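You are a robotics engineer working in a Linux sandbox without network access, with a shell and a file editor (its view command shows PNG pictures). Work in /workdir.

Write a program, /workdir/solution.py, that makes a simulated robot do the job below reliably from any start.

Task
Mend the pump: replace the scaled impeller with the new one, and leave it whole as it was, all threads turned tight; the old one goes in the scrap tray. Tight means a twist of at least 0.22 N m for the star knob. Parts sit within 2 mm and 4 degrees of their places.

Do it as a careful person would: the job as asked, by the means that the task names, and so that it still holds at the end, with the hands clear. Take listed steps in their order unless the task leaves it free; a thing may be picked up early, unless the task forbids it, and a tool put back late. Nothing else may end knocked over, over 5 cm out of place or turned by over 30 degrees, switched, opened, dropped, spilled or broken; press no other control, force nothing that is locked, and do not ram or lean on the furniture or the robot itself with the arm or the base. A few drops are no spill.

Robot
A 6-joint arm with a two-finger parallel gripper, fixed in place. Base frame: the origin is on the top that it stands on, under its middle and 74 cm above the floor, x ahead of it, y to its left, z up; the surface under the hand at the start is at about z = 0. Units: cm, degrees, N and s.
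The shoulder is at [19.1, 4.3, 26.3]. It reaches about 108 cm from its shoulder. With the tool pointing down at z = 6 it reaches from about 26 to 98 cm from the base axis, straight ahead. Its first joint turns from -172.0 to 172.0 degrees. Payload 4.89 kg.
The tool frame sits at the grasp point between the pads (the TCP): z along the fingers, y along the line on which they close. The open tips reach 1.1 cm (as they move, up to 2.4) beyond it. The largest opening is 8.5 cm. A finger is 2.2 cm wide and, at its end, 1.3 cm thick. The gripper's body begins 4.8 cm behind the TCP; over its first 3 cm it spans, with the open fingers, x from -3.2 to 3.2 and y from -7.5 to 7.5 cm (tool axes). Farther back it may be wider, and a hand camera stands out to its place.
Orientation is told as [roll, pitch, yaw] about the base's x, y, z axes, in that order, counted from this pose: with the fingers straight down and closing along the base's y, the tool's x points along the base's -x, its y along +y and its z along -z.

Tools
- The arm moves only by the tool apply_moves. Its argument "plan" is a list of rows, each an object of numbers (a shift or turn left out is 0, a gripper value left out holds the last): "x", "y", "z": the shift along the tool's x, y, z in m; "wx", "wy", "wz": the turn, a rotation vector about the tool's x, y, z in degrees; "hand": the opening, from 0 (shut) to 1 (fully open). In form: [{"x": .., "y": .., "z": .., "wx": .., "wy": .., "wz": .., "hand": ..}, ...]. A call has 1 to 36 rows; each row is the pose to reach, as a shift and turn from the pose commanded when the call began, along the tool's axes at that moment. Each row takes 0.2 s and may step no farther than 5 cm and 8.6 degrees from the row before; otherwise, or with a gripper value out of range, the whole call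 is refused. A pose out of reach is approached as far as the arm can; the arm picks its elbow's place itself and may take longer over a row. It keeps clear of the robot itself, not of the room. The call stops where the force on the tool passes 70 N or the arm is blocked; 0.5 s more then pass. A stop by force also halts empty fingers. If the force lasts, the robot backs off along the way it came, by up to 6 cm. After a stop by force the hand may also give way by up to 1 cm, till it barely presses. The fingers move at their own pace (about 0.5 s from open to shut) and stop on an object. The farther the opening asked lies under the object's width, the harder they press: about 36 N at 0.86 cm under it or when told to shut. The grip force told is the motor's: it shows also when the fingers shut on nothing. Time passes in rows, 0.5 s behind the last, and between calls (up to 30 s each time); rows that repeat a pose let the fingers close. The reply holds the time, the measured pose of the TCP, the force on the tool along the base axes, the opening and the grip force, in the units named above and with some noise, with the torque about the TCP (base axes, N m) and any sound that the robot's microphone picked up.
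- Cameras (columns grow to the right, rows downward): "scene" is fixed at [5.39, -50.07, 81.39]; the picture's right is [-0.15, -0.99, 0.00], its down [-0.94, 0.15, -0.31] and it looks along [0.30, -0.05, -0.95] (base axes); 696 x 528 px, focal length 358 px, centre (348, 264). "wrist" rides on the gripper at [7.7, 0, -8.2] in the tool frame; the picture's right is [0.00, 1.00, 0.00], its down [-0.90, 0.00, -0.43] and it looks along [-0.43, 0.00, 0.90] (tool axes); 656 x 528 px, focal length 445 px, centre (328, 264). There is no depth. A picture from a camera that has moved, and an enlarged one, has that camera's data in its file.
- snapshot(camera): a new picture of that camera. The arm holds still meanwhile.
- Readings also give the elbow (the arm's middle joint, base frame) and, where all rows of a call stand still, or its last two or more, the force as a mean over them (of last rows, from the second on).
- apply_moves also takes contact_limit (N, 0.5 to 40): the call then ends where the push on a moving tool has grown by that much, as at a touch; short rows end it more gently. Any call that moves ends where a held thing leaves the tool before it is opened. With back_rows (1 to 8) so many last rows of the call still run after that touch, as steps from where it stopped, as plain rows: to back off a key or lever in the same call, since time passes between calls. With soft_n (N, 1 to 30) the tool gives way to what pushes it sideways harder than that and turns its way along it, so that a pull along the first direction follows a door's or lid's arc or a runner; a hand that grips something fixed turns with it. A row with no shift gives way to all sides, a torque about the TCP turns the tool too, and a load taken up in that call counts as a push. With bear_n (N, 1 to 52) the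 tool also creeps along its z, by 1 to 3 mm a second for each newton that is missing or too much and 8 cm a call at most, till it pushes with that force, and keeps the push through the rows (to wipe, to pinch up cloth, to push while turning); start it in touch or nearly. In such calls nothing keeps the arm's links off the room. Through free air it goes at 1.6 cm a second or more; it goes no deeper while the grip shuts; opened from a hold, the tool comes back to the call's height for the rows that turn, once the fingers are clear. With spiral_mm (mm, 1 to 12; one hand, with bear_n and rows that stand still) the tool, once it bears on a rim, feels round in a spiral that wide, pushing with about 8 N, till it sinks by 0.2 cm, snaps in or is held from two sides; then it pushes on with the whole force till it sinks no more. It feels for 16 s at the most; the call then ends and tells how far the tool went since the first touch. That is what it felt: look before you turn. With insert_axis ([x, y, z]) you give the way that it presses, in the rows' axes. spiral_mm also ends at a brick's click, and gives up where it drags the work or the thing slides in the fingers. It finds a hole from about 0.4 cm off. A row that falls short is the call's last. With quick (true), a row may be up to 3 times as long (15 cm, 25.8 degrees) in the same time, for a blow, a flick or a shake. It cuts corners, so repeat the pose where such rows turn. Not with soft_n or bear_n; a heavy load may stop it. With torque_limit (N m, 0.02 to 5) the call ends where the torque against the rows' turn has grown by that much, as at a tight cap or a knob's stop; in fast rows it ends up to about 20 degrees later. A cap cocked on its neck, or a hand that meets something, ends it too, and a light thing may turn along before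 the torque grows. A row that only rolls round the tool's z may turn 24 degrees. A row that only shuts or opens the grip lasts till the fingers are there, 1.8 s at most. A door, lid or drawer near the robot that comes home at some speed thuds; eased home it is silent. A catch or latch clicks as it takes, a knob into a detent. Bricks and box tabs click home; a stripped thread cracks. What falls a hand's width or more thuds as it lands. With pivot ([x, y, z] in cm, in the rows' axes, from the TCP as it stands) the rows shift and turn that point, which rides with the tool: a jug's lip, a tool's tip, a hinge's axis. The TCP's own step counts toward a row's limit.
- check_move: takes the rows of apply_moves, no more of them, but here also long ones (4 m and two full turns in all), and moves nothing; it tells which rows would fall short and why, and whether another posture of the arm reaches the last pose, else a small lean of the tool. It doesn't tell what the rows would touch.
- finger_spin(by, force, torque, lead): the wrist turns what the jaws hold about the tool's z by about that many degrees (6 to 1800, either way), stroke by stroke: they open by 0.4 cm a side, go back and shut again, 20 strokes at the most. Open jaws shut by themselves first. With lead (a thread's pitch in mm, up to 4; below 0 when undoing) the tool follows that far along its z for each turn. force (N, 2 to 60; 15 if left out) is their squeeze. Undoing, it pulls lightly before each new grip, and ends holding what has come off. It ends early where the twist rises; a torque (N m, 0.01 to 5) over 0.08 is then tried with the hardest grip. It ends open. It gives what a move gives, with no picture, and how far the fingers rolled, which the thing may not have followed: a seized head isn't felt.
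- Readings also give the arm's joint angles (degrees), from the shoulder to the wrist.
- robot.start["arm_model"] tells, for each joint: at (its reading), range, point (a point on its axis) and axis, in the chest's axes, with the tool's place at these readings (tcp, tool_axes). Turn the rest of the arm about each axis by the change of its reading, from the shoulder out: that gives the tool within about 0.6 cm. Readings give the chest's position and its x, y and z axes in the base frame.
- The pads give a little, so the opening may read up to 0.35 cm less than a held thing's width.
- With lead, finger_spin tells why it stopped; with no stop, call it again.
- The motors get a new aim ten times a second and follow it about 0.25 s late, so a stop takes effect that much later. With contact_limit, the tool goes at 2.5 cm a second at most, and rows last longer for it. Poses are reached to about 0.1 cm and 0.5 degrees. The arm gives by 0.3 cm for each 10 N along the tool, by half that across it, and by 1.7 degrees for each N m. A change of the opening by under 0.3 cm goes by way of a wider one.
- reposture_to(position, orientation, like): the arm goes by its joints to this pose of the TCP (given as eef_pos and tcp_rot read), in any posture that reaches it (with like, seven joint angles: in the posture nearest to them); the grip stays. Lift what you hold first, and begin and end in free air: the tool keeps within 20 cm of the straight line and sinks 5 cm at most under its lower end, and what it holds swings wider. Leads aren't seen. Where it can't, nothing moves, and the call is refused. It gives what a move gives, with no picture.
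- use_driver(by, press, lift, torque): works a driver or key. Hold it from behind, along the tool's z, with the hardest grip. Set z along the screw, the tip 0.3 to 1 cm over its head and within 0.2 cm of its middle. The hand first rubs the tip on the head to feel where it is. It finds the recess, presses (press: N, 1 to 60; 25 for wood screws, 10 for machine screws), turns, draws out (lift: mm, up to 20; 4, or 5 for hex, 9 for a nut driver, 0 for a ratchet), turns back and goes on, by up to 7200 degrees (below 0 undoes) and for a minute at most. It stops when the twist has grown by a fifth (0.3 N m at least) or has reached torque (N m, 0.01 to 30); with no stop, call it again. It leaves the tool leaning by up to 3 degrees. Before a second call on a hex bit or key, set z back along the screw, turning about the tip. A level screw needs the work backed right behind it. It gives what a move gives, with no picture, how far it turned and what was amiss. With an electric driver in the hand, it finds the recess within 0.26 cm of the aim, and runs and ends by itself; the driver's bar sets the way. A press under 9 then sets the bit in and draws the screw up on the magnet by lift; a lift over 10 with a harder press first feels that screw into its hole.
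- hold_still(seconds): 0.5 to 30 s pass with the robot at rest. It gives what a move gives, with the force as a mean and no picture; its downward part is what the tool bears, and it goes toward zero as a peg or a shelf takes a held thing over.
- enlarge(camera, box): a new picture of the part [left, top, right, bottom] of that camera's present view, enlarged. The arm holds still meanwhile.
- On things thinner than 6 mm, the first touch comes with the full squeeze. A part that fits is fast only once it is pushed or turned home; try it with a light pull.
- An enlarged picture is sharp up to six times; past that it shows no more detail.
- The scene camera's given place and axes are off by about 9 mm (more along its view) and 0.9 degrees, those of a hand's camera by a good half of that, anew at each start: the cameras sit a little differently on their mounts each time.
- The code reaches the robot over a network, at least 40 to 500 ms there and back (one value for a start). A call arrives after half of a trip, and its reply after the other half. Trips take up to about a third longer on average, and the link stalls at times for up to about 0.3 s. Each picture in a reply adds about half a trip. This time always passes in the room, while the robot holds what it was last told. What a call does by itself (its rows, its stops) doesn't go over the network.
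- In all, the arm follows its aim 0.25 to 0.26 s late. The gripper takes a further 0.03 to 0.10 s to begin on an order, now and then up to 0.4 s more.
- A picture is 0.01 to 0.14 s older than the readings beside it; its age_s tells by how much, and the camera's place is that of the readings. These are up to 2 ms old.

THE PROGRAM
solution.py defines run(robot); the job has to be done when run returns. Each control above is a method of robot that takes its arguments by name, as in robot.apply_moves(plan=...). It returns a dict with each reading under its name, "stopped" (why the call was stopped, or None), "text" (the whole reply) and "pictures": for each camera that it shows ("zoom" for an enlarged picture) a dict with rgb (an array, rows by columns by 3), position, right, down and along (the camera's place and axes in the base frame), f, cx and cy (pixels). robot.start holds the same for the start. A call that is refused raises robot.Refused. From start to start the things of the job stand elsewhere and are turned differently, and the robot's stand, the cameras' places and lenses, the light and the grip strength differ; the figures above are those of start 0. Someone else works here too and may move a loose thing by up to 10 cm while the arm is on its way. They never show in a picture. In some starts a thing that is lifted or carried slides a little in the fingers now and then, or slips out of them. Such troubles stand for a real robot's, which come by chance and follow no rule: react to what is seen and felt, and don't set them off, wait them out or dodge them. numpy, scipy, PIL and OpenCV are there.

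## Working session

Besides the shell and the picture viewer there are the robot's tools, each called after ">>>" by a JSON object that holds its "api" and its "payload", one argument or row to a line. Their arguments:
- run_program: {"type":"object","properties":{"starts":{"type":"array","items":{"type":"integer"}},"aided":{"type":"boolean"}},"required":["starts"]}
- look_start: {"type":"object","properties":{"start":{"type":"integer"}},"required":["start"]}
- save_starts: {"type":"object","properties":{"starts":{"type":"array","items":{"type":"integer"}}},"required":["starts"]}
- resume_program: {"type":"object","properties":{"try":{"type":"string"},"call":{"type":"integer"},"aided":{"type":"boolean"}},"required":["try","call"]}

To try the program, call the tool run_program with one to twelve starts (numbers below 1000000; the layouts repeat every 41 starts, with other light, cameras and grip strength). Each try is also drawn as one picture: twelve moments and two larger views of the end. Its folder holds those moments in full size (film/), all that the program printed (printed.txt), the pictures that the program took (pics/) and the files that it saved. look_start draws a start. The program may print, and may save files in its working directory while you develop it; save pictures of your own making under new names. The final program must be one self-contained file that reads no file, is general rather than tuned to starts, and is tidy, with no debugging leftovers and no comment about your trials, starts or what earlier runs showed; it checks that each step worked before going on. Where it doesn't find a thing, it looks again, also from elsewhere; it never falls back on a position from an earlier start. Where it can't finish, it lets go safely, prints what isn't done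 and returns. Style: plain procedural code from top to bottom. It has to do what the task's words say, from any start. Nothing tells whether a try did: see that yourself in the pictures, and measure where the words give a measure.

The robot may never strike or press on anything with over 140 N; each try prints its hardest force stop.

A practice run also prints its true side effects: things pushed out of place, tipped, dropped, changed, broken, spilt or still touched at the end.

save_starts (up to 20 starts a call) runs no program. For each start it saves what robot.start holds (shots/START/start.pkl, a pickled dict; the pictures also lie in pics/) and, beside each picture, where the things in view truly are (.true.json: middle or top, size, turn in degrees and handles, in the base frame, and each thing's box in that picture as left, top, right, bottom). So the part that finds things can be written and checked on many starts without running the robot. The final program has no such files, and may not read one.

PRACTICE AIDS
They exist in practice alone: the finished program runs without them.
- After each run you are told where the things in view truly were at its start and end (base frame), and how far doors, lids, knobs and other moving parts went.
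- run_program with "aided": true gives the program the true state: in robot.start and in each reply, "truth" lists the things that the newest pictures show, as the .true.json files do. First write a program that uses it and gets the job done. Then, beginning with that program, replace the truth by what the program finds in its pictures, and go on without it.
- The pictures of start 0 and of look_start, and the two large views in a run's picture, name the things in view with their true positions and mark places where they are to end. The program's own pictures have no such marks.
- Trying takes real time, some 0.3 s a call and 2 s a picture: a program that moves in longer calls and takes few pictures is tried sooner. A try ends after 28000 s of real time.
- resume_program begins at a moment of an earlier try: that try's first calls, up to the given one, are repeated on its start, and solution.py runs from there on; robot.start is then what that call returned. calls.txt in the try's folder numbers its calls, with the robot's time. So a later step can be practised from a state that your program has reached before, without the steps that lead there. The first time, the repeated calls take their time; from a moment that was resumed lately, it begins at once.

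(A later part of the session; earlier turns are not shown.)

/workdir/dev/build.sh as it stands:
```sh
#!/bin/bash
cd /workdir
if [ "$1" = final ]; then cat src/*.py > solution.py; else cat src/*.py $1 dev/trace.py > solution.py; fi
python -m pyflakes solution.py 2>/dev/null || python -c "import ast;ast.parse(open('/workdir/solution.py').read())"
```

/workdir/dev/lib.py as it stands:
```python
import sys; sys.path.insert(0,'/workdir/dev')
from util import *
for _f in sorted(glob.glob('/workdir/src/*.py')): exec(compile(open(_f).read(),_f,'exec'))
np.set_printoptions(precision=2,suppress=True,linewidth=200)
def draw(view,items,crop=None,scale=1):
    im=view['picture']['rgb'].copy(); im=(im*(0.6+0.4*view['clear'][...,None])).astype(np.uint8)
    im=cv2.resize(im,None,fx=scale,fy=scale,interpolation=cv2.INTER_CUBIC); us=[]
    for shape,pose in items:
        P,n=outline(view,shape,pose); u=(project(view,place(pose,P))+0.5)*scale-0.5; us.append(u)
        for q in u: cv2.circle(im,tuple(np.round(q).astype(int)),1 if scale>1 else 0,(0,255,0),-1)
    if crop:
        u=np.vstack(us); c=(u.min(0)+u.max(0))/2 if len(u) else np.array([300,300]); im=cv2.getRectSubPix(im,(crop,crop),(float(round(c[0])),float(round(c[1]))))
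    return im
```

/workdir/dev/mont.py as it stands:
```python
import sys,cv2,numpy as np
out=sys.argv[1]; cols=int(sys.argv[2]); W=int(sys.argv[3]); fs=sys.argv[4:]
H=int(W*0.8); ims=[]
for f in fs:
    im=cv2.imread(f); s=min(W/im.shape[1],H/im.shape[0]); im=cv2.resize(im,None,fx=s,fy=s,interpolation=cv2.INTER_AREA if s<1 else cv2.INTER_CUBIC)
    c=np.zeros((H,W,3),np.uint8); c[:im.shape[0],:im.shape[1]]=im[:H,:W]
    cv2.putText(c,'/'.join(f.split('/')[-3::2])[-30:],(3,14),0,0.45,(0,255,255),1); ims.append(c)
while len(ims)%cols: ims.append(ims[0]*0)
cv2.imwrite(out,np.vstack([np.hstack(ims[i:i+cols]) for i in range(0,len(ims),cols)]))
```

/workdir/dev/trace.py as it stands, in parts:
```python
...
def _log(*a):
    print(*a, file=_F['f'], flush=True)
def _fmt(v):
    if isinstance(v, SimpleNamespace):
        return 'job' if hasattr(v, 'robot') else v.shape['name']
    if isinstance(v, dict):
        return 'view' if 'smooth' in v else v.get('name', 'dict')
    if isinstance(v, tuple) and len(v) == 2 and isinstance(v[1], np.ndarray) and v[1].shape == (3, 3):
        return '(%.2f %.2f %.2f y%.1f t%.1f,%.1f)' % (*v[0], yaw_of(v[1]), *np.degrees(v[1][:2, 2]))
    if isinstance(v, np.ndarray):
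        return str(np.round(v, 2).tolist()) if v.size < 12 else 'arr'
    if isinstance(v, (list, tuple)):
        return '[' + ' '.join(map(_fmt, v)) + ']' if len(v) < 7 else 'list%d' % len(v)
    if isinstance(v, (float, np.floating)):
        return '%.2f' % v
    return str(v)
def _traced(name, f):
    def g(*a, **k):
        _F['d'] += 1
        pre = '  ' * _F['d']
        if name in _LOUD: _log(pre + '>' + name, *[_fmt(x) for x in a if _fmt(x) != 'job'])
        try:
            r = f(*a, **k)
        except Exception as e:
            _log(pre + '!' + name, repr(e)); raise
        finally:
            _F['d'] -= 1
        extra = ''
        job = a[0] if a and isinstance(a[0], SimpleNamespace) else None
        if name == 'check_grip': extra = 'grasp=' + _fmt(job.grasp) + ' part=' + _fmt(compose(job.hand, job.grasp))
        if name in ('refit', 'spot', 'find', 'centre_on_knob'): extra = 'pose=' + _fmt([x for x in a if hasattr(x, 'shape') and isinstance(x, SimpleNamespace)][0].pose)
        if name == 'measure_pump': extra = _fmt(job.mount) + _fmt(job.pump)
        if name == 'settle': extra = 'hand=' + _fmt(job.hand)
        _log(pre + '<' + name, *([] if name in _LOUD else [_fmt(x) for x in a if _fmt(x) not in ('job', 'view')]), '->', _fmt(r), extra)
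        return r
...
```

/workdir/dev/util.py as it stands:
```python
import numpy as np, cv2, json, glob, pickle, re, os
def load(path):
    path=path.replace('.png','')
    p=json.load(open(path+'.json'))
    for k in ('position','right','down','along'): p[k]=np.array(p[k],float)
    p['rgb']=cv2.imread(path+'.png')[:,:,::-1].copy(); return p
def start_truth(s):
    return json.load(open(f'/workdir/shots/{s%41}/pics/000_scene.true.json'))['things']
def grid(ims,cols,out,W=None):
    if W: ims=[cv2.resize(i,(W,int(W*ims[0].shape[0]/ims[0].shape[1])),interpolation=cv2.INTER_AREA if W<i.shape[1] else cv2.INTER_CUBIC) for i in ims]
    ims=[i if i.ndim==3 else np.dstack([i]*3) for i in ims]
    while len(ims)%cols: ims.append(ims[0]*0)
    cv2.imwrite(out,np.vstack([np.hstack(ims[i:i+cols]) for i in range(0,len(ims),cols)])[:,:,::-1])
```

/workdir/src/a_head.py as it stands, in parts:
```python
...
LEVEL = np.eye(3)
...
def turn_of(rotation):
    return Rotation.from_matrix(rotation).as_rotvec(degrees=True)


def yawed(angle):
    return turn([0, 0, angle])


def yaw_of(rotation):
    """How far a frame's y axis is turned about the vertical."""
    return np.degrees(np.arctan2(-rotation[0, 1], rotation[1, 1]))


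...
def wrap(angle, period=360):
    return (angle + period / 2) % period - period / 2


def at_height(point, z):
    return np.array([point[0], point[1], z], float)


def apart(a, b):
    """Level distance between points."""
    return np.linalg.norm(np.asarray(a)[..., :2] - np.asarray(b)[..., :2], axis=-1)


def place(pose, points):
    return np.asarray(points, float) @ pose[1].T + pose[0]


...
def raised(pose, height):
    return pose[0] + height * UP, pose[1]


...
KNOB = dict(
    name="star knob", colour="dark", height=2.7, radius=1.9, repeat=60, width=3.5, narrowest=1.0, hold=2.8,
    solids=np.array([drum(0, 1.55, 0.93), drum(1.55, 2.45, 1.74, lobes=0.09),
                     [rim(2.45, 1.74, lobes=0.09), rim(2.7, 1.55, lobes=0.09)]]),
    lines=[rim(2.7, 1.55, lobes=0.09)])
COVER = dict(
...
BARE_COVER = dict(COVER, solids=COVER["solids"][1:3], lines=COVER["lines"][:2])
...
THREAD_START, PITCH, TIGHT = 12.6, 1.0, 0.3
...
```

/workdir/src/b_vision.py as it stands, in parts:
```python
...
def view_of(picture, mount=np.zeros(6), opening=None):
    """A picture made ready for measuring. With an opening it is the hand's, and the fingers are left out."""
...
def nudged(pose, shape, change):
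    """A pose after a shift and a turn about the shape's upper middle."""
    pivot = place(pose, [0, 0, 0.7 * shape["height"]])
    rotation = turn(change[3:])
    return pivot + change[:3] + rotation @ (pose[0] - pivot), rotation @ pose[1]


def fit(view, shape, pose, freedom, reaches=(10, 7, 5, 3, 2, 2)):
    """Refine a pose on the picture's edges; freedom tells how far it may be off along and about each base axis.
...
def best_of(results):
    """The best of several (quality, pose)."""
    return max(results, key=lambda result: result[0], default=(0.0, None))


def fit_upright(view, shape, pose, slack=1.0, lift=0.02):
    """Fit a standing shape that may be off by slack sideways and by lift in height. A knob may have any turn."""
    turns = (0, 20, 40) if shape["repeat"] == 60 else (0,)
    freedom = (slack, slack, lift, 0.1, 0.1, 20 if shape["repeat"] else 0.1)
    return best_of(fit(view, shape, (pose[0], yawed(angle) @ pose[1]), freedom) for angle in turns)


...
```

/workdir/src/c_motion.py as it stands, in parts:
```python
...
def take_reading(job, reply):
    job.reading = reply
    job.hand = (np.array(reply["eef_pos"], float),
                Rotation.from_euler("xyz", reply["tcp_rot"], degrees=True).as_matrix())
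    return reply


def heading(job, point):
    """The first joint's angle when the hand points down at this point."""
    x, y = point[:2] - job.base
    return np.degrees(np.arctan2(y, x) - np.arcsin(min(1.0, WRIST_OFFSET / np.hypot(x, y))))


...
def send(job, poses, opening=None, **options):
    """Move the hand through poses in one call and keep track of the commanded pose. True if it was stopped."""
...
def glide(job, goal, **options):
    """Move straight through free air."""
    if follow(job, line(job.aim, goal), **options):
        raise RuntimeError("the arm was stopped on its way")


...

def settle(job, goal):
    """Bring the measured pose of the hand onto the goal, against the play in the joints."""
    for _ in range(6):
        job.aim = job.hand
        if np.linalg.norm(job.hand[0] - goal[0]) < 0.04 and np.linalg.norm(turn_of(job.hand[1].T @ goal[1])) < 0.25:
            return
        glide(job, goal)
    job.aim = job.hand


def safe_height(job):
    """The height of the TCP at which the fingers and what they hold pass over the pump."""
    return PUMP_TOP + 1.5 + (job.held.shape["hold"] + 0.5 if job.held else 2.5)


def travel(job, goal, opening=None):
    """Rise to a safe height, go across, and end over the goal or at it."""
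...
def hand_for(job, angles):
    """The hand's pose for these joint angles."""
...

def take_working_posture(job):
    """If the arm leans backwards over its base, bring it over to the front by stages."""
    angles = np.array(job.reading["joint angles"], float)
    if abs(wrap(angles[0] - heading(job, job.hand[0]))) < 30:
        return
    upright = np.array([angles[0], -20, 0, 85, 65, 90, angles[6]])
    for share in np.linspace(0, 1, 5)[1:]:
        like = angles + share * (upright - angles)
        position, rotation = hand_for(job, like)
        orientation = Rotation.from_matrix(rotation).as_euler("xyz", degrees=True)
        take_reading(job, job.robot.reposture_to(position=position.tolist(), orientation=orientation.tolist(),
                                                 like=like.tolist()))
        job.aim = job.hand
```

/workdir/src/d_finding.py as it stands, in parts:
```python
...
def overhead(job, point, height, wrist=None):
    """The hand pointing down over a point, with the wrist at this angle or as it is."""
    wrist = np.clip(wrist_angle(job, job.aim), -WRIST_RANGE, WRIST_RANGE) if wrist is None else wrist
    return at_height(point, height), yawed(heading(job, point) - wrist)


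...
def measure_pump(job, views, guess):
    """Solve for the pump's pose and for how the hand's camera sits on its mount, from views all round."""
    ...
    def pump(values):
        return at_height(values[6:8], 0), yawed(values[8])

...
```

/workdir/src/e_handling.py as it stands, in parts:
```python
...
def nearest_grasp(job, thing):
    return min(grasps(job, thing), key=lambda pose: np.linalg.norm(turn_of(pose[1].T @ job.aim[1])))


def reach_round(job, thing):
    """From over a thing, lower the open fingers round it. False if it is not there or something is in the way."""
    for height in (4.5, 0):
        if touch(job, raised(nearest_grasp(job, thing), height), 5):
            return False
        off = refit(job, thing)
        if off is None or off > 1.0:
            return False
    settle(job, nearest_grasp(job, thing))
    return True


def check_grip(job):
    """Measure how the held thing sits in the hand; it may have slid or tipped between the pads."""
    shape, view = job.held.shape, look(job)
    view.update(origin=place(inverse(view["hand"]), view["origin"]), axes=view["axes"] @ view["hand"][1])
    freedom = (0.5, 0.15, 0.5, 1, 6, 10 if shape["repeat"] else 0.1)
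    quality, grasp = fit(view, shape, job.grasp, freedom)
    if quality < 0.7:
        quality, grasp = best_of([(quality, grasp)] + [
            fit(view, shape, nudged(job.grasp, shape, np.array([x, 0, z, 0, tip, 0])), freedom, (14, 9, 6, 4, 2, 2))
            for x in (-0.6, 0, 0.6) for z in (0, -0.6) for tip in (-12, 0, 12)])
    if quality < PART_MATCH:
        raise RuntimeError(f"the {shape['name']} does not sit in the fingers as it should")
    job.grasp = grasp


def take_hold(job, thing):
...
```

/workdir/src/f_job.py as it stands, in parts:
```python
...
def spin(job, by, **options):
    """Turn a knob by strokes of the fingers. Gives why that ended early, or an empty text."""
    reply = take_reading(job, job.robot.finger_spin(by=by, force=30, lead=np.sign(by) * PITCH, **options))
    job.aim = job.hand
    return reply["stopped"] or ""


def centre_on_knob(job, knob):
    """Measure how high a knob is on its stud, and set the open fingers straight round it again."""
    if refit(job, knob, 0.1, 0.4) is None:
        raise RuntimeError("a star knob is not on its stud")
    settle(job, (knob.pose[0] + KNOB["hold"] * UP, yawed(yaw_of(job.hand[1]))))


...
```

```bash
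cd /workdir; wc -l solution.py src/*; grep -v "^ *File\|^    [a-z~^]" runs/010_start0/log.txt | cut -c1-230 | head -90
```

```text
 1062 solution.py
  139 src/a_head.py
  257 src/b_vision.py
  139 src/c_motion.py
  167 src/d_finding.py
  136 src/e_handling.py
  150 src/f_job.py
 2050 total
  >survey
    #1 snaps scene
      TRUE new impeller [15.7, -74.1] y5.0 t0 z0.0 ; pump cover [30.5, -65.0] y90.0 t0 z10.6 ; star knob [30.5, -71.6] y90.0 t0 z12.0 ; star knob [30.5, -58.4] y90.0 t0 z12.0 ; scaled impeller [30.5, -65.0] y90.0 t0 z5.9 ; scrap t
    #2 enlar scene
      <pump_marks (30.30 -64.67 10.60 y90.0 t0.0,0.0) -> (0.91 0.85 0.83 y137.8 t876.3,819.1) 
    <judge_pump (30.30 -64.37 10.60 y90.0 t0.0,0.0) -> [0.86 (30.30 -64.67 10.60 y90.0 t0.0,0.0)] 
    #3 enlar scene
      <pump_marks (-2.80 -48.77 10.60 y102.0 t0.0,0.0) -> (0.27 0.37 0.43 y138.6 t891.4,842.0) 
    <judge_pump (-1.90 -49.67 10.60 y90.0 t0.0,0.0) -> [0.36 (-2.80 -48.77 10.60 y102.0 t0.0,0.0)] 
    #4 enlar scene
      <pump_marks (29.80 10.73 10.60 y174.0 t0.0,0.0) -> (0.11 0.16 0.15 y-47.2 t895.5,843.9) 
    <judge_pump (28.90 9.83 10.60 y174.0 t0.0,0.0) -> [0.14 (29.80 10.73 10.60 y174.0 t0.0,0.0)] 
    #5 apply 14  t12 [26.21, -61.85, 39.98] [0.1, -0.1, 54.2] F [-0.2, 0.3, 0.7] Tz 0.01 w 8.5 j7 -138.0 
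    #6 snaps wrist
    #7 apply 19  t17 [27.44, -68.73, 40.01] [0.3, -0.1, -35.4] F [-0.2, 1.1, -0.1] Tz 0.0 w 8.5 j7 -48.1 
    #8 snaps wrist
    #9 apply 19  t22 [34.4, -67.53, 40.02] [0.0, -0.2, -125.2] F [-0.4, 0.2, -1.2] Tz 0.04 w 8.5 j7 47.5 
    #10 snaps wrist
    #11 apply 19  t27 [33.29, -60.64, 39.96] [0.2, 0.1, 144.5] F [0.0, -0.1, -0.4] Tz 0.0 w 8.5 j7 138.1 
    #12 snaps wrist
    #13 apply 10  t30 [30.31, -64.67, 25.02] [0.1, -0.3, -170.3] F [0.0, 0.0, 0.3] Tz 0.0 w 8.5 j7 89.8 
    #14 snaps wrist
    #15 apply 20  t34 [30.27, -64.67, 25.1] [0.1, -0.2, -65.5] F [0.3, 1.1, 0.4] Tz 0.0 w 8.5 j7 -15.2 
    #16 apply 16  t38 [30.28, -64.64, 24.93] [0.1, 0.1, 9.3] F [-0.2, -0.5, 0.9] Tz 0.0 w 8.5 j7 -89.8 
    #17 snaps wrist
      <pump_marks (30.60 -64.67 10.60 y90.0 t0.0,0.0) -> (0.87 0.76 0.78 y137.8 t904.1,838.1) 
      <pump_marks (30.90 -65.27 10.60 y90.0 t0.0,0.0) -> (0.87 0.80 0.77 y137.8 t908.2,851.3) 
      <pump_marks (30.30 -65.27 10.60 y90.0 t0.0,0.0) -> (0.80 0.80 0.70 y137.8 t902.3,837.3) 
      <pump_marks (30.00 -64.67 10.60 y90.0 t0.0,0.0) -> (0.82 0.75 0.69 y137.8 t907.1,842.7) 
      <pump_marks (30.00 -64.97 10.60 y90.0 t0.0,0.0) -> (0.86 0.85 0.73 y137.8 t907.5,843.3) 
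      <pump_marks (30.90 -64.97 10.60 y90.0 t0.0,0.0) -> (0.91 0.86 0.82 y137.8 t903.7,845.6) 
    <measure_pump [view view view view view view] (30.30 -64.67 10.60 y90.0 t0.0,0.0) -> None [0.0, -0.31, 0.08, -0.3, -0.06, 0.65](30.45 -64.94 0.00 y89.9 t0.0,0.0)
      <search_upright scrap tray [30.45, -64.94, 0.0] 45 -> [[0.61 (30.64 -47.14 -0.00 y172.7 t0.0,-0.0)]] 
    <spot scrap tray 45 -> True pose=(30.64 -47.14 -0.00 y172.7 t0.0,0.0)
      <search_upright new impeller [30.45, -64.94, 0.0] 45 -> [] 
    <spot new impeller 45 -> False pose=(30.45 -64.94 0.00 y89.9 t0.0,0.0)
      <search_upright new impeller [30.45, -64.94, 0.0] 45 -> [[0.74 (15.64 -74.04 0.00 y-0.0 t-0.0,0.0)]] 
    <spot new impeller 45 -> True pose=(15.64 -74.04 0.00 y-0.0 t0.0,-0.0)
  <survey -> None 
  >unscrew star knob
    #18 apply 20  t54 [30.4, -71.51, 19.58] [0.1, 0.0, -90.0] F [-0.3, -0.3, 0.0] Tz 0.01 w 5.1 j7 8.6 
      #19 snaps wrist
    <refit star knob 0.10 0.40 -> 0.17 pose=(30.45 -71.62 11.85 y90.1 t0.0,0.0)
    #20 apply 10 {'contact_limit': 5} t57 [30.45, -71.63, 14.67] [-0.1, 0.2, -120.1] F [0.4, -0.5, 0.7] Tz 0.02 w 5.1 j7 38.7 
        #21 snaps wrist
      <refit star knob 0.10 0.40 -> 0.07 pose=(30.42 -71.59 11.90 y89.9 t0.0,0.0)
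        #22 apply 1  t58 [30.48, -71.54, 14.7] [0.2, -0.3, -120.0] F [-0.2, 0.2, -0.4] Tz -0.02 w 5.1 j7 38.7 
        #23 apply 1  t59 [30.36, -71.51, 14.66] [0.0, 0.2, -120.0] F [0.4, -0.4, -0.3] Tz -0.03 w 5.1 j7 38.6 
        #24 apply 1  t60 [30.46, -71.61, 14.67] [0.0, 0.2, -120.0] F [-0.7, 0.3, -0.8] Tz -0.04 w 5.1 j7 38.7 
        #25 apply 1  t61 [30.45, -71.62, 14.81] [0.0, 0.1, -120.0] F [-0.6, 0.0, -0.4] Tz 0.0 w 5.1 j7 38.7 
        #26 apply 1  t62 [30.36, -71.61, 14.65] [-0.2, -0.3, -120.4] F [-0.4, 0.7, -0.5] Tz 0.02 w 5.1 j7 39.1 
        #27 apply 1  t62 [30.45, -71.56, 14.71] [0.1, -0.1, -120.0] F [0.0, 0.1, 0.0] Tz -0.01 w 5.1 j7 38.7 
      <settle (30.42 -71.59 14.70 y-120.1 t0.0,-0.0) -> None hand=(30.45 -71.56 14.71 y-120.0 t-0.0,0.1)
    <centre_on_knob star knob -> None pose=(30.42 -71.59 11.90 y89.9 t0.0,0.0)
    #28 finge 0 {'by': -1800, 'force': 30, 'lead': np.float64(-1.0)} t135 [30.46, -71.65, 15.13] [0.1, -0.1, 70.4] F [0.5, 0.0, 0.5] Tz 0.0 w 5.17 j7 -151.7 fingers rolled: -911.0 | strokes: 7
      TRUE star knob [30.5, -71.6] y-80.0 t0 z12.3
        #29 snaps wrist
      <refit star knob 0.10 0.40 -> 0.29 pose=(30.46 -71.52 12.19 y100.9 t0.0,0.0)
        #30 apply 1  t136 [30.37, -71.54, 14.96] [0.1, -0.1, 70.3] F [0.1, 0.5, 0.8] Tz -0.04 w 5.17 j7 -151.7 
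        #31 apply 1  t137 [30.52, -71.52, 14.98] [0.1, -0.1, 70.4] F [-0.4, 0.3, 1.1] Tz 0.01 w 5.17 j7 -151.6 
        #32 apply 1  t138 [30.51, -71.52, 14.97] [0.0, 0.4, 70.4] F [0.0, -0.1, -0.7] Tz -0.01 w 5.17 j7 -151.6 
        #33 apply 1  t139 [30.42, -71.51, 15.08] [-0.4, -0.2, 70.3] F [-1.1, 0.4, -0.2] Tz 0.01 w 5.17 j7 -151.9 
        #34 apply 1  t140 [30.43, -71.51, 14.97] [0.1, -0.1, 70.4] F [0.0, 0.8, 0.5] Tz -0.01 w 5.17 j7 -151.7 
      <settle (30.46 -71.52 14.99 y70.4 t0.0,0.0) -> None hand=(30.43 -71.51 14.97 y70.4 t0.1,-0.1)
    <centre_on_knob star knob -> None pose=(30.46 -71.52 12.19 y100.9 t0.0,0.0)
    #35 finge 0 {'by': -1800, 'force': 30, 'lead': np.float64(-1.0)} t213 [30.47, -71.57, 15.55] [-0.2, 0.1, 71.1] F [-0.2, -0.2, -0.2] Tz 0.01 w 5.17 j7 -152.4 fingers rolled: -900.0 | strokes: 6
      TRUE star knob [30.5, -71.6] y101.0 t0 z12.5
        #36 snaps wrist
      <refit star knob 0.10 0.40 -> 0.22 pose=(30.49 -71.49 12.40 y101.2 t0.0,0.0)
        #37 apply 1  t214 [30.48, -71.46, 15.22] [-0.2, 0.1, 71.1] F [-0.8, -0.3, -0.3] Tz 0.02 w 5.17 j7 -152.4 
      <settle (30.49 -71.49 15.20 y71.1 t0.0,0.0) -> None hand=(30.48 -71.46 15.22 y71.1 t-0.2,0.2)
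    <centre_on_knob star knob -> None pose=(30.49 -71.49 12.40 y101.2 t0.0,0.0)
    #38 finge 0 {'by': -1800, 'force': 30, 'lead': np.float64(-1.0)} t244 [30.41, -71.58, 15.8] [-0.5, -0.1, 71.1] F [-0.4, 0.4, -0.8] Tz -0.01 w 3.46 j7 -152.6 fingers rolled: -360.0 | strokes: 3 | stopped: it has come off its th
      TRUE star knob [30.4, -71.5] y101.0 t0 z13.0
    #39 apply 1  t245 [30.41, -71.58, 15.8] [-0.5, -0.1, 71.1] F [1.1, 0.2, 0.3] Tz 0.01 w 3.46 j7 -152.6 
    #40 apply 4 {'contact_limit': 15} t246 [30.37, -71.69, 17.42] [-0.5, -0.1, 71.1] F [0.5, 0.0, -0.1] Tz 0.0 w 3.46 j7 -152.7 
      TRUE star knob [30.4, -71.6] y101.0 t0 z14.6
      #41 snaps wrist
    !check_grip RuntimeError('the star knob does not sit in the fingers as it should')
  !unscrew RuntimeError('the star knob does not sit in the fingers as it should')
Traceback (most recent call last):
RuntimeError: the star knob does not sit in the fingers as it should
```

```bash
cd /workdir; python - <<'E'
s=open('dev/trace.py').read()
s=s.replace("len(v) == 2 and isinstance(v[1], np.ndarray)","len(v) == 2 and isinstance(v[0], np.ndarray) and isinstance(v[1], np.ndarray)")
s=s.replace("if name == 'measure_pump'","if name == 'pump_marks': r_ = r; _log(pre + '<marks', _fmt(r[0])); return r\n        if name == 'measure_pump'")
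open('dev/trace.py','w').write(s)
E
cat > dev/t5.py <<'E'
from lib import *
for run,c,y in (('010_start0',(30.5,-65),90),('010_start31',(55,30.5),180),('010_start33',(60.5,-24.4),135)):
    fs=sorted(glob.glob(f'/workdir/runs/{run}/pics/*_wrist.png'))[1:]
    views=[view_of(load(f),np.zeros(6),8.5) for f in fs[:6]]
    job=SimpleNamespace(mount=np.zeros(6)); measure_pump(job,views,(np.array([*c,10.6]),yawed(y)))
    print(run,job.mount,job.pump[0],yaw_of(job.pump[1]))
    for i,f in enumerate(fs[:8]):
        v=view_of(load(f),job.mount,8.5 if i<6 else 5.1); out=f[-13:-10]
        q,p=fit(v,BARE_COVER,(at_height(job.pump[0],10.6),job.pump[1]),(1,1,3,.1,.1,.1)); out+=f' cover {q:.2f} {p[0]-job.pump[0]}'
        for x in (-6.6,6.6):
            s=place(job.pump,[x,0,12]); q,p=fit_upright(v,KNOB,(s,LEVEL),1,3); out+=f' knob {q:.2f} {p[0]-s}'
        print(out)
E
cd dev; python t5.py; python mont.py a.png 2 696 ../shots/7/pics/000_scene.png ../shots/27/pics/000_scene.png
```

```text
010_start0 [ 0.   -0.31  0.08 -0.3  -0.06  0.65] [ 30.45 -64.94   0.  ] 89.93655459427225
008 cover 0.86 [ 0.03  0.01 10.55] knob 0.79 [ 0.17 -0.07 -0.62] knob 0.80 [ 0.24  0.26 -0.9 ]
010 cover 0.88 [ 0.01 -0.01 10.62] knob 0.80 [ 0.12 -0.09 -0.37] knob 0.80 [ 0.17  0.11 -0.59]
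013 cover 0.82 [-0.02 -0.02 10.5 ] knob 0.81 [-0.23 -0.3  -0.95] knob 0.80 [-0.24  0.06 -0.94]
015 cover 0.77 [ 0.    0.01 10.6 ] knob 0.73 [-0.18 -0.13 -0.72] knob 0.68 [ 0.01  0.05 -0.15]
018 cover 0.87 [-0.01  0.   10.6 ] knob 0.86 [-0.13 -0.14 -0.33] knob 0.76 [-0.16  0.11 -0.39]
022 cover 0.86 [ 0.02 -0.01 10.55] knob 0.87 [ 0.06 -0.06 -0.17] knob 0.81 [ 0.09  0.1  -0.26]
025 cover 0.84 [-0.    0.   10.59] knob 0.76 [ 0.01 -0.11 -0.2 ] knob 0.00 [0. 0. 0.]
027 cover 0.80 [ 0.    0.02 10.58] knob 0.76 [-0.02 -0.04 -0.09] knob 0.00 [0. 0. 0.]
010_start31 [-0.59 -0.57  1.25  0.21 -0.02 -0.11] [55.03 30.6   0.  ] 179.81885700917846
009 cover 0.94 [-0.01  0.02 10.57] knob 0.84 [ 0.02  0.16 -0.62] knob 0.86 [-0.27  0.19 -0.71]
012 cover 0.95 [-0.01  0.05 10.51] knob 0.80 [ 0.06  0.15 -0.41] knob 0.83 [-0.14  0.18 -0.49]
014 cover 0.86 [ 0.02 -0.03 10.45] knob 0.84 [ 0.28 -0.14 -0.82] knob 0.81 [-0.05 -0.16 -0.85]
017 cover 0.84 [-0.02 -0.01 10.56] knob 0.84 [ 0.16 -0.17 -0.76] knob 0.82 [-0.12 -0.15 -0.64]
019 cover 0.88 [ 0.01 -0.03 10.57] knob 0.91 [ 0.13 -0.08 -0.25] knob 0.73 [-0.05 -0.11 -0.31]
023 cover 0.92 [ 0.01 -0.   10.6 ] knob 0.87 [ 0.04  0.04 -0.11] knob 0.80 [-0.09  0.07 -0.14]
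026 cover 0.86 [ 0.04 -0.03 10.58] knob 0.00 [0. 0. 0.] knob 0.72 [-0.03 -0.04 -0.12]
028 cover 0.87 [ 0.06 -0.05 10.58] knob 0.00 [0. 0. 0.] knob 0.68 [ 0.01 -0.04 -0.05]
010_start33 [-0.1  -0.21 -0.22 -0.6  -0.4   0.04] [ 60.55 -24.36   0.  ] 134.9653072909749
009 cover 0.95 [ 0.   -0.01 10.6 ] knob 0.80 [ 0.1   0.01 -0.46] knob 0.85 [-0.03  0.2  -0.61]
012 cover 0.93 [-0.    0.   10.55] knob 0.86 [ 0.13 -0.02 -0.4 ] knob 0.78 [ 0.    0.1  -0.44]
015 cover 0.92 [ 0.   -0.02 10.51] knob 0.86 [ 0.03 -0.24 -0.53] knob 0.86 [-0.13 -0.1  -0.55]
017 cover 0.92 [-0.02 -0.02 10.57] knob 0.82 [-0.04 -0.22 -0.52] knob 0.80 [-0.15 -0.06 -0.4 ]
020 cover 0.92 [ 0.   -0.01 10.57] knob 0.89 [ 0.01 -0.09 -0.15] knob 0.89 [-0.07 -0.03 -0.19]
024 cover 0.95 [-0.    0.   10.58] knob 0.88 [ 0.08 -0.   -0.16] knob 0.91 [-0.01  0.09 -0.19]
028 cover 0.90 [-0.02 -0.01 10.58] knob 0.81 [ 0.03 -0.05 -0.1 ] knob 0.00 [0. 0. 0.]
030 cover 0.93 [-0.03 -0.03 10.58] knob 0.75 [ 0.03 -0.05 -0.08] knob 0.00 [0. 0. 0.]
```

View /workdir/dev/a.png

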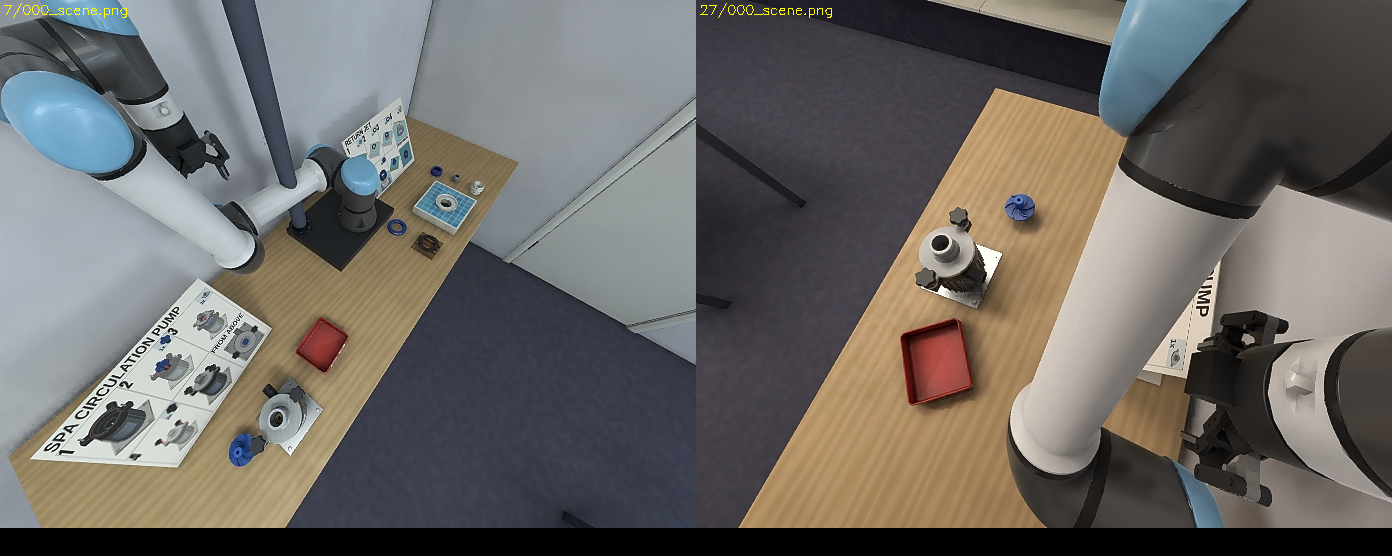

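```bash
cd /workdir; cat > dev/x1.py <<'E'

def run(robot):
    job = SimpleNamespace(robot=robot, mount=np.zeros(6), held=None)
    take_reading(job, robot.start)
    job.aim = job.hand
    job.base = np.array(robot.start["chest position"][:2]) + robot.start["arm_model"]["point"][0][:2]
    J = lambda: np.array(job.reading["joint angles"], float)
    def repo(like):
        like = np.array(like, float)
        position, rotation = hand_for(job, like)
        orientation = Rotation.from_matrix(rotation).as_euler("xyz", degrees=True)
        try:
            take_reading(job, job.robot.reposture_to(position=position.tolist(), orientation=orientation.tolist(), like=like.tolist()))
            job.aim = job.hand; _log('OK', like, position, J()); return True
        except robot.Refused as e:
            _log('refused', like, position, e); return False
    def jmove(to, n):
        a = J(); to = np.array(to, float); off = job.hand[0] - hand_for(job, a)[0]
        ps = [hand_for(job, a + (to - a) * k / n) for k in range(1, n + 1)]
        for i in range(0, n, 8):
            st = send(job, [(p + off, R) for p, R in ps[i:i + 8]]); _log('   J', J())
            if st: return
    a = J()
    if abs(wrap(a[0] - heading(job, job.hand[0]))) > 30:
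        robot.snapshot(camera='scene')
        jmove([a[0], -75, 0, 60, -15, 90, a[6]], 12)
        jmove([125, -75, 0, 60, -15, 90, 125], 16)
        robot.snapshot(camera='scene')
        for like in ([-60, 0, 0, 85, 85, 90, -60], [-30, -20, 0, 85, 65, 90, 0], [86, -20, 0, 85, 65, 90, 86], [125, -40, 0, 60, 20, 90, 125]):
            if repo(like): break
        robot.snapshot(camera='scene')
        if J()[0] > 100:
            jmove([125, -20, 0, 45, 25, 90, 125], 32)
            robot.snapshot(camera='scene')
            jmove([80, -20, 0, 80, 60, 90, 80], 32)
        return
    rng = np.random.default_rng(1)
    for trial in range(24):
        goal = overhead(job, np.array([30.5, -65, 0]) + rng.normal(size=3) * 4, 17 + rng.normal(), rng.uniform(-100, 100))
        glide(job, raised(goal, 1.5)) if trial and 0 else travel(job, raised(goal, 5))
        goal = raised(goal, 8)
        out = []
        E = lambda: out.append(np.round(job.hand[0] - goal[0], 2).tolist()[:2] + np.round(turn_of(job.hand[1] @ goal[1].T), 1).tolist())
        glide(job, raised(goal, 3)); glide(job, raised(goal, 1.2)); E()
        mode = trial % 4
        for k in range(5):
            if mode == 0: job.aim = job.hand; glide(job, raised(goal, 1.0 - 0.2 * k))
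            if mode == 1: job.aim = (job.hand[0], goal[1]); glide(job, raised(goal, 1.0 - 0.2 * k))
            if mode == 2: glide(job, raised(goal, 1.0 - 0.2 * k))
            if mode == 3: take_reading(job, robot.hold_still(seconds=0.5))
            E()
        _log('MODE', mode, out)
E
sed -i 's/drum(1.55, 2.45, 1.74, lobes=0.09)/drum(1.55, 2.45, 1.73, lobes=0.09)/; s/rim(2.45, 1.74, lobes=0.09), rim(2.7, 1.55, lobes=0.09)/rim(2.45, 1.73, lobes=0.09), rim(2.7, 1.54, lobes=0.09)/; s/lines=\[rim(2.7, 1.55, lobes=0.09)\]/lines=[rim(2.7, 1.54, lobes=0.09)]/' src/a_head.py; dev/build.sh dev/x1.py
```

```text
(no output)
```

>>> {"api": "run_program", "payload": {
  "starts": [7,27,0],
  "aided": true
}}

```text
start 7: the program ran to its end; ended at 16 s after 10 calls; force stops 0; side effects: none; picture: runs/011_start7/film.png
truly, at the start (base frame, cm): new impeller middle [26.5, -77.9, 3.5], turned 17.0 degrees; pump cover middle [30.3, -65.0, 13.1], turned 90.0 degrees; star knob middle [30.3, -71.6, 13.4], turned 90.0 degrees; star knob middle [30.3, -58.4, 13.4], turned 90.0 degrees; scaled impeller middle [30.3, -65.0, 9.4], turned 90.0 degrees; pump scrap top [25.4, -44.3, 0.4], turned 95.0 degrees
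truly, at the end (base frame, cm): new impeller middle [26.5, -77.9, 3.5], turned 17.0 degrees; pump cover middle [30.3, -65.0, 13.1], turned 90.0 degrees; star knob middle [30.3, -71.6, 13.4], turned 90.0 degrees; star knob middle [30.3, -58.4, 13.4], turned 90.0 degrees; scaled impeller middle [30.3, -65.0, 9.4], turned 90.0 degrees; pump scrap top [25.4, -44.3, 0.4], turned 95.0 degrees

start 27: the program ran to its end; ended at 13 s after 10 calls; force stops 0; side effects: none; picture: runs/011_start27/film.png
truly, at the start (base frame, cm): new impeller middle [23.3, -83.0, 3.5], turned 93.0 degrees; pump cover middle [30.5, -65.0, 13.1], turned 90.0 degrees; star knob middle [30.5, -71.6, 13.4], turned 90.0 degrees; star knob middle [30.5, -58.4, 13.4], turned 90.0 degrees; scaled impeller middle [30.5, -65.0, 9.4], turned 90.0 degrees; pump scrap top [26.2, -45.7, 0.4], turned 127.0 degrees; leaflet middle [-6.7, -77.4, 13.3], turned 93.0 degrees
truly, at the end (base frame, cm): new impeller middle [23.3, -83.0, 3.5], turned 93.0 degrees; pump cover middle [30.5, -65.0, 13.1], turned 90.0 degrees; star knob middle [30.5, -71.6, 13.4], turned 90.0 degrees; star knob middle [30.5, -58.4, 13.4], turned 90.0 degrees; scaled impeller middle [30.5, -65.0, 9.4], turned 90.0 degrees; pump scrap top [26.2, -45.7, 0.4], turned 127.0 degrees

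start 0: the program ran to its end; ended at 243 s after 198 calls; force stops 0; side effects: none; picture: runs/011_start0/film.png
truly, at the start (base frame, cm): new impeller middle [15.7, -74.1, 3.5], turned 5.0 degrees; pump cover middle [30.5, -65.0, 13.1], turned 90.0 degrees; star knob middle [30.5, -71.6, 13.4], turned 90.0 degrees; star knob middle [30.5, -58.4, 13.4], turned 90.0 degrees; scaled impeller middle [30.5, -65.0, 9.4], turned 90.0 degrees; pump scrap top [30.6, -47.4, 0.4], turned 173.0 degrees; scrap tray middle [30.6, -47.4, 1.8], turned 173.0 degrees
truly, at the end (base frame, cm): new impeller middle [15.7, -74.1, 3.5], turned 5.0 degrees; pump cover middle [30.5, -65.0, 13.1], turned 90.0 degrees; star knob middle [30.5, -71.6, 13.4], turned 90.0 degrees; star knob middle [30.5, -58.4, 13.4], turned 90.0 degrees; scaled impeller middle [30.5, -65.0, 9.4], turned 90.0 degrees; scrap tray middle [30.6, -47.4, 1.8], turned 173.0 degrees; leaflet middle [-9.4, -57.4, 13.3], turned 89.0 degrees
```

```bash
cd /workdir; grep -v TRUE runs/011_start7/log.txt | cut -c1-250 | head -50;  grep MODE runs/011_start0/log.txt | sort -s -k2,2 | tr -d ','
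```

```text
  #1 snaps scene
  #2 apply 8  t4 [-10.31, -39.37, 48.71] [0.0, 0.0, -0.1] F [-0.2, 0.4, 0.5] Tz -0.02 w 8.52 j7 85.9 
   J [ 85.8 -78.6   0.   65.6 -13.   90.   85.9]
  #3 apply 4  t5 [-10.44, -40.14, 50.89] [0.1, 0.0, -0.1] F [0.2, -0.2, 0.8] Tz -0.02 w 8.52 j7 85.8 
   J [ 85.7 -75.1   0.   60.  -15.   90.   85.8]
  #4 apply 8  t8 [4.05, -43.35, 51.01] [0.0, 0.1, -0.1] F [0.4, -0.2, -0.2] Tz 0.0 w 8.52 j7 105.6 
   J [105.5 -74.9   0.   59.8 -15.1  89.9 105.6]
  #5 apply 8  t10 [18.56, -41.49, 50.96] [0.0, 0.1, -0.1] F [0.3, 0.4, -0.7] Tz -0.01 w 8.52 j7 125.0 
   J [124.9 -75.    0.   60.  -15.   89.9 125. ]
  #6 snaps scene
refused [-60.   0.   0.  85.  85.  90. -60.] [ 42.13566613 -35.75938759  48.04945923] it found no way there; nothing moved
refused [-30. -20.   0.  85.  65.  90.   0.] [39.53838458 -3.87106605 58.63593127] it found no way there; nothing moved
  #9 repos 0 {'position': [-5.213441773264459, 31.856310785285018, 58.635931270969486], 'orientation': [-5.273229209428404e-15, 0.0, 0.00416339114679603], 'like': [86.0, -20.0, 0.0, 85.0, 65.0, 90.0, 86.0]} t15 [-5.24, 31.87, 58.64] [0.0, -0.1, 0.2] 
OK [ 86. -20.   0.  85.  65.  90.  86.] [-5.21344177 31.85631079 58.63593127] [ 86.1 -19.9   0.   84.9  64.9  90.1  85.9]
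  #10 snaps scene
MODE 0 [[0.1 -0.08 0.0 0.0 0.1] [-0.08 0.05 0.0 0.0 0.1] [0.04 -0.05 0.0 0.0 0.1] [-0.09 -0.04 0.0 0.0 -0.4] [0.1 0.01 0.0 0.0 0.1] [0.02 0.03 0.0 0.0 0.1]]
MODE 0 [[-0.06 -0.02 0.0 0.0 -0.1] [0.07 0.07 0.0 0.0 -0.1] [0.04 -0.03 0.0 0.0 -0.1] [0.06 -0.01 0.0 0.0 0.4] [-0.04 0.01 0.0 0.0 -0.1] [-0.04 0.01 0.0 0.0 -0.1]]
MODE 0 [[-0.03 0.02 -0.1 0.2 0.1] [0.06 -0.1 -0.2 -0.3 0.1] [-0.02 -0.02 0.3 0.1 0.1] [0.01 0.12 -0.1 0.2 -0.4] [-0.03 -0.1 -0.1 0.2 0.1] [-0.01 -0.01 -0.2 -0.4 0.1]]
MODE 0 [[0.03 0.01 -0.1 -0.2 -0.1] [0.04 -0.1 -0.1 0.3 -0.1] [-0.08 0.0 0.2 -0.1 0.3] [-0.01 -0.01 0.2 -0.1 -0.2] [0.04 -0.02 -0.4 0.0 0.3] [0.05 -0.01 0.2 -0.1 -0.2]]
MODE 0 [[0.05 0.09 0.0 0.1 0.1] [0.01 -0.1 -0.1 -0.4 -0.4] [-0.09 -0.0 -0.1 0.1 0.1] [0.01 -0.01 -0.1 0.1 0.1] [-0.01 -0.02 -0.1 0.1 0.1] [0.01 -0.01 -0.1 0.1 -0.4]]
MODE 0 [[-0.05 0.01 -0.1 0.1 -0.1] [0.02 -0.03 -0.1 0.1 -0.1] [-0.0 -0.01 -0.1 0.1 -0.1] [0.02 -0.01 0.4 0.0 -0.1] [0.01 -0.01 -0.2 -0.4 0.4] [-0.01 -0.03 -0.1 0.1 -0.1]]
MODE 1 [[0.01 0.11 0.1 -0.1 -0.0] [0.0 -0.01 0.1 -0.1 -0.0] [0.01 -0.01 0.1 -0.1 -0.0] [0.02 -0.01 0.1 -0.1 -0.0] [-0.08 -0.0 0.1 -0.1 -0.0] [0.01 -0.0 0.1 -0.1 -0.0]]
MODE 1 [[0.01 0.11 0.1 -0.2 -0.2] [-0.02 -0.08 0.1 -0.2 -0.2] [-0.02 -0.02 -0.0 -0.2 -0.2] [-0.03 -0.01 0.1 -0.2 -0.2] [-0.01 -0.03 0.1 -0.2 -0.2] [-0.0 -0.01 0.1 -0.2 -0.2]]
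MODE 1 [[0.0 -0.01 0.1 0.1 -0.0] [0.0 -0.01 0.1 0.1 -0.0] [0.01 -0.02 0.0 0.0 -0.0] [-0.12 -0.0 0.1 0.1 -0.0] [0.0 -0.02 0.1 0.1 -0.0] [0.01 0.1 0.1 0.1 -0.0]]
MODE 1 [[0.0 -0.01 -0.0 0.1 0.0] [-0.01 -0.01 -0.0 0.1 0.0] [0.02 0.08 -0.0 0.1 0.0] [0.0 -0.01 -0.0 0.1 0.0] [-0.02 -0.0 -0.0 0.1 0.0] [0.0 -0.0 -0.0 0.1 0.0]]
MODE 1 [[-0.02 0.02 0.2 -0.2 -0.2] [0.0 0.02 0.2 -0.1 -0.2] [0.01 -0.1 0.2 -0.1 -0.2] [0.0 0.09 0.2 -0.1 -0.2] [0.0 -0.08 0.2 -0.1 -0.2] [0.0 0.03 0.2 -0.1 -0.2]]
MODE 1 [[-0.06 -0.08 -0.0 0.1 -0.0] [0.08 -0.0 -0.0 0.1 -0.0] [-0.03 0.01 -0.0 0.1 -0.0] [-0.04 -0.0 -0.0 0.1 -0.0] [0.04 0.11 -0.0 0.1 -0.0] [-0.08 -0.03 -0.0 0.1 -0.0]]
MODE 2 [[0.02 -0.13 -0.0 0.3 -0.2] [0.02 -0.01 -0.0 0.3 -0.2] [0.04 -0.01 -0.1 -0.2 0.3] [-0.08 0.01 -0.1 -0.2 0.3] [-0.05 0.1 -0.1 -0.3 -0.2] [-0.0 0.05 -0.0 0.3 -0.2]]
MODE 2 [[0.1 0.06 0.2 0.1 -0.1] [-0.01 -0.05 0.2 -0.0 -0.1] [0.01 -0.03 0.2 -0.0 -0.1] [-0.01 -0.11 0.2 -0.0 -0.1] [0.0 -0.01 -0.2 0.0 0.2] [-0.02 -0.01 -0.2 0.0 0.2]]
MODE 2 [[0.19 0.07 0.1 -0.0 -0.2] [0.06 -0.01 0.1 -0.1 0.3] [0.03 0.01 0.1 -0.1 0.3] [0.02 -0.0 0.1 -0.1 -0.2] [0.01 0.01 0.1 -0.1 -0.2] [-0.06 0.01 0.1 -0.1 -0.2]]
MODE 2 [[0.02 -0.11 0.3 0.3 -0.0] [0.02 -0.13 0.3 0.2 -0.0] [-0.06 0.02 -0.3 -0.3 -0.0] [0.04 -0.02 -0.3 -0.2 -0.0] [-0.11 0.01 0.1 0.1 -0.0] [0.06 0.01 0.1 0.1 -0.0]]
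MODE 2 [[-0.0 -0.14 0.3 0.4 0.1] [-0.03 -0.11 0.3 -0.2 0.1] [-0.01 0.03 -0.2 -0.1 0.1] [-0.0 0.02 -0.2 -0.1 0.1] [0.07 0.08 -0.2 -0.1 -0.0] [0.05 0.07 0.2 0.2 0.1]]
MODE 2 [[0.03 -0.03 -0.1 -0.1 0.1] [0.02 -0.04 -0.1 -0.0 0.1] [0.03 -0.04 -0.1 -0.1 0.1] [0.05 0.03 -0.1 -0.0 0.1] [0.01 0.02 -0.1 0.5 -0.4] [-0.0 -0.05 -0.1 -0.1 0.1]]
MODE 3 [[0.04 0.11 0.0 0.0 -0.1] [0.05 0.1 0.0 0.0 -0.1] [0.05 0.1 0.0 0.0 -0.1] [0.05 0.1 0.0 0.0 -0.1] [0.04 0.1 0.0 0.0 -0.1] [0.05 0.1 0.0 0.0 -0.1]]
MODE 3 [[-0.02 0.07 0.0 -0.1 -0.0] [-0.02 0.08 0.0 -0.1 -0.0] [-0.02 0.08 0.0 -0.1 -0.0] [-0.02 0.08 0.0 -0.1 -0.0] [-0.02 0.08 0.0 -0.1 -0.0] [-0.02 0.08 0.0 -0.1 -0.0]]
MODE 3 [[-0.09 0.11 -0.1 0.1 -0.1] [-0.1 0.1 -0.1 0.1 -0.1] [-0.1 0.1 -0.1 0.1 -0.1] [-0.1 0.1 -0.1 0.1 -0.1] [-0.1 0.1 -0.1 0.1 -0.1] [-0.1 0.1 -0.1 0.1 -0.1]]
MODE 3 [[-0.04 -0.01 0.0 -0.3 -0.0] [-0.02 0.04 0.0 -0.3 -0.0] [-0.02 0.04 0.0 -0.3 -0.0] [-0.02 0.04 0.0 -0.3 -0.0] [-0.02 0.04 0.0 -0.3 -0.0] [-0.02 0.04 0.0 -0.3 -0.0]]
MODE 3 [[-0.07 0.09 0.1 0.1 -0.2] [-0.07 0.1 0.1 0.1 -0.2] [-0.07 0.1 0.1 0.1 -0.2] [-0.07 0.1 0.1 0.1 -0.2] [-0.07 0.1 0.1 0.1 -0.2] [-0.07 0.1 0.1 0.1 -0.2]]
MODE 3 [[-0.01 0.09 0.0 0.0 -0.1] [0.01 0.11 -0.1 -0.0 -0.0] [0.01 0.1 -0.1 -0.0 -0.0] [0.01 0.1 -0.1 -0.0 -0.0] [0.01 0.1 -0.1 -0.0 -0.0] [0.01 0.1 -0.1 -0.0 -0.0]]
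```

```bash
cd /workdir; python - <<'E'
import re
s=open('src/c_motion.py').read()
a=s.index('def settle'); b=s.index('def safe_height')
s=s[:a]+'''def settle(job, goal):
    """Bring the measured position of the hand onto the goal, against the play in the joints."""
    glide(job, goal)
    for _ in range(5):
        job.aim = (job.hand[0], goal[1])
        if apart(job.hand[0], goal[0]) < 0.04:
            return
        glide(job, goal)
    job.aim = (job.hand[0], goal[1])


'''+s[b:]
a=s.index('def take_working_posture')
s=s[:a]+'''def take_working_posture(job):
    """If the arm leans backwards over its base, swing it clear of the camera's pole and bring it over the top."""
    for _ in range(3):
        if abs(wrap(job.reading["joint angles"][0] - heading(job, job.hand[0]))) < 30:
            return
        swing = yawed(-35 * np.sign(job.hand[0][1]))
        travel(job, (at_height(job.base, 50) + swing @ at_height(job.hand[0][:2] - job.base, 0), swing @ job.hand[1]))
        for first in job.reading["joint angles"][0] * np.array([0.7, 0.5, 0.3, 0.9]):
            like = np.array([first, -20, 0, 85, 65, 90, first])
            position, rotation = hand_for(job, like)
            orientation = Rotation.from_matrix(rotation).as_euler("xyz", degrees=True)
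            try:
                take_reading(job, job.robot.reposture_to(position=position.tolist(), orientation=orientation.tolist(),
                                                         like=like.tolist()))
            except job.robot.Refused:
                continue
            job.aim = job.hand
            return
    raise RuntimeError("the arm could not be brought into its working posture")
'''
open('src/c_motion.py','w').write(s)
s=open('src/e_handling.py').read()
s=s.replace('''    quality, grasp = fit(view, shape, job.grasp, freedom)
    if quality < 0.7:
        quality, grasp = best_of([(quality, grasp)] + [
            fit(view, shape, nudged(job.grasp, shape, np.array([x, 0, z, 0, tip, 0])), freedom, (14, 9, 6, 4, 2, 2))
            for x in (-0.6, 0, 0.6) for z in (0, -0.6) for tip in (-12, 0, 12)])
''','''    quality, grasp = best_of(fit(view, shape, (job.grasp[0], job.grasp[1] @ yawed(angle)), freedom)
                             for angle in ((0, 30) if shape is KNOB else (0,)))
    if quality < 0.7:
        quality, grasp = best_of([(quality, grasp)] + [
            fit(view, shape, nudged(grasp, shape, np.array([x, 0, z, 0, tip, 0])), freedom, (14, 9, 6, 4, 2, 2))
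            for x in (-0.6, 0, 0.6) for z in (0, -0.6) for tip in (-12, 0, 12)])
''')
s=s.replace('''    settle(job, nearest_grasp(job, thing))
''','''    glide(job, nearest_grasp(job, thing))
''')
s=s.replace('''    job.grasp = grasp
''','''    job.grasp = grasp
    return quality
''')
open('src/e_handling.py','w').write(s)
s=open('src/f_job.py').read()
s=s.replace("settle(job, (knob.pose[0] + KNOB","glide(job, (knob.pose[0] + KNOB").replace("lead=np.sign(by) * PITCH","lead=PITCH if by > 0 else -PITCH")
open('src/f_job.py','w').write(s)
E
dev/build.sh
```

```text
(no output)
```

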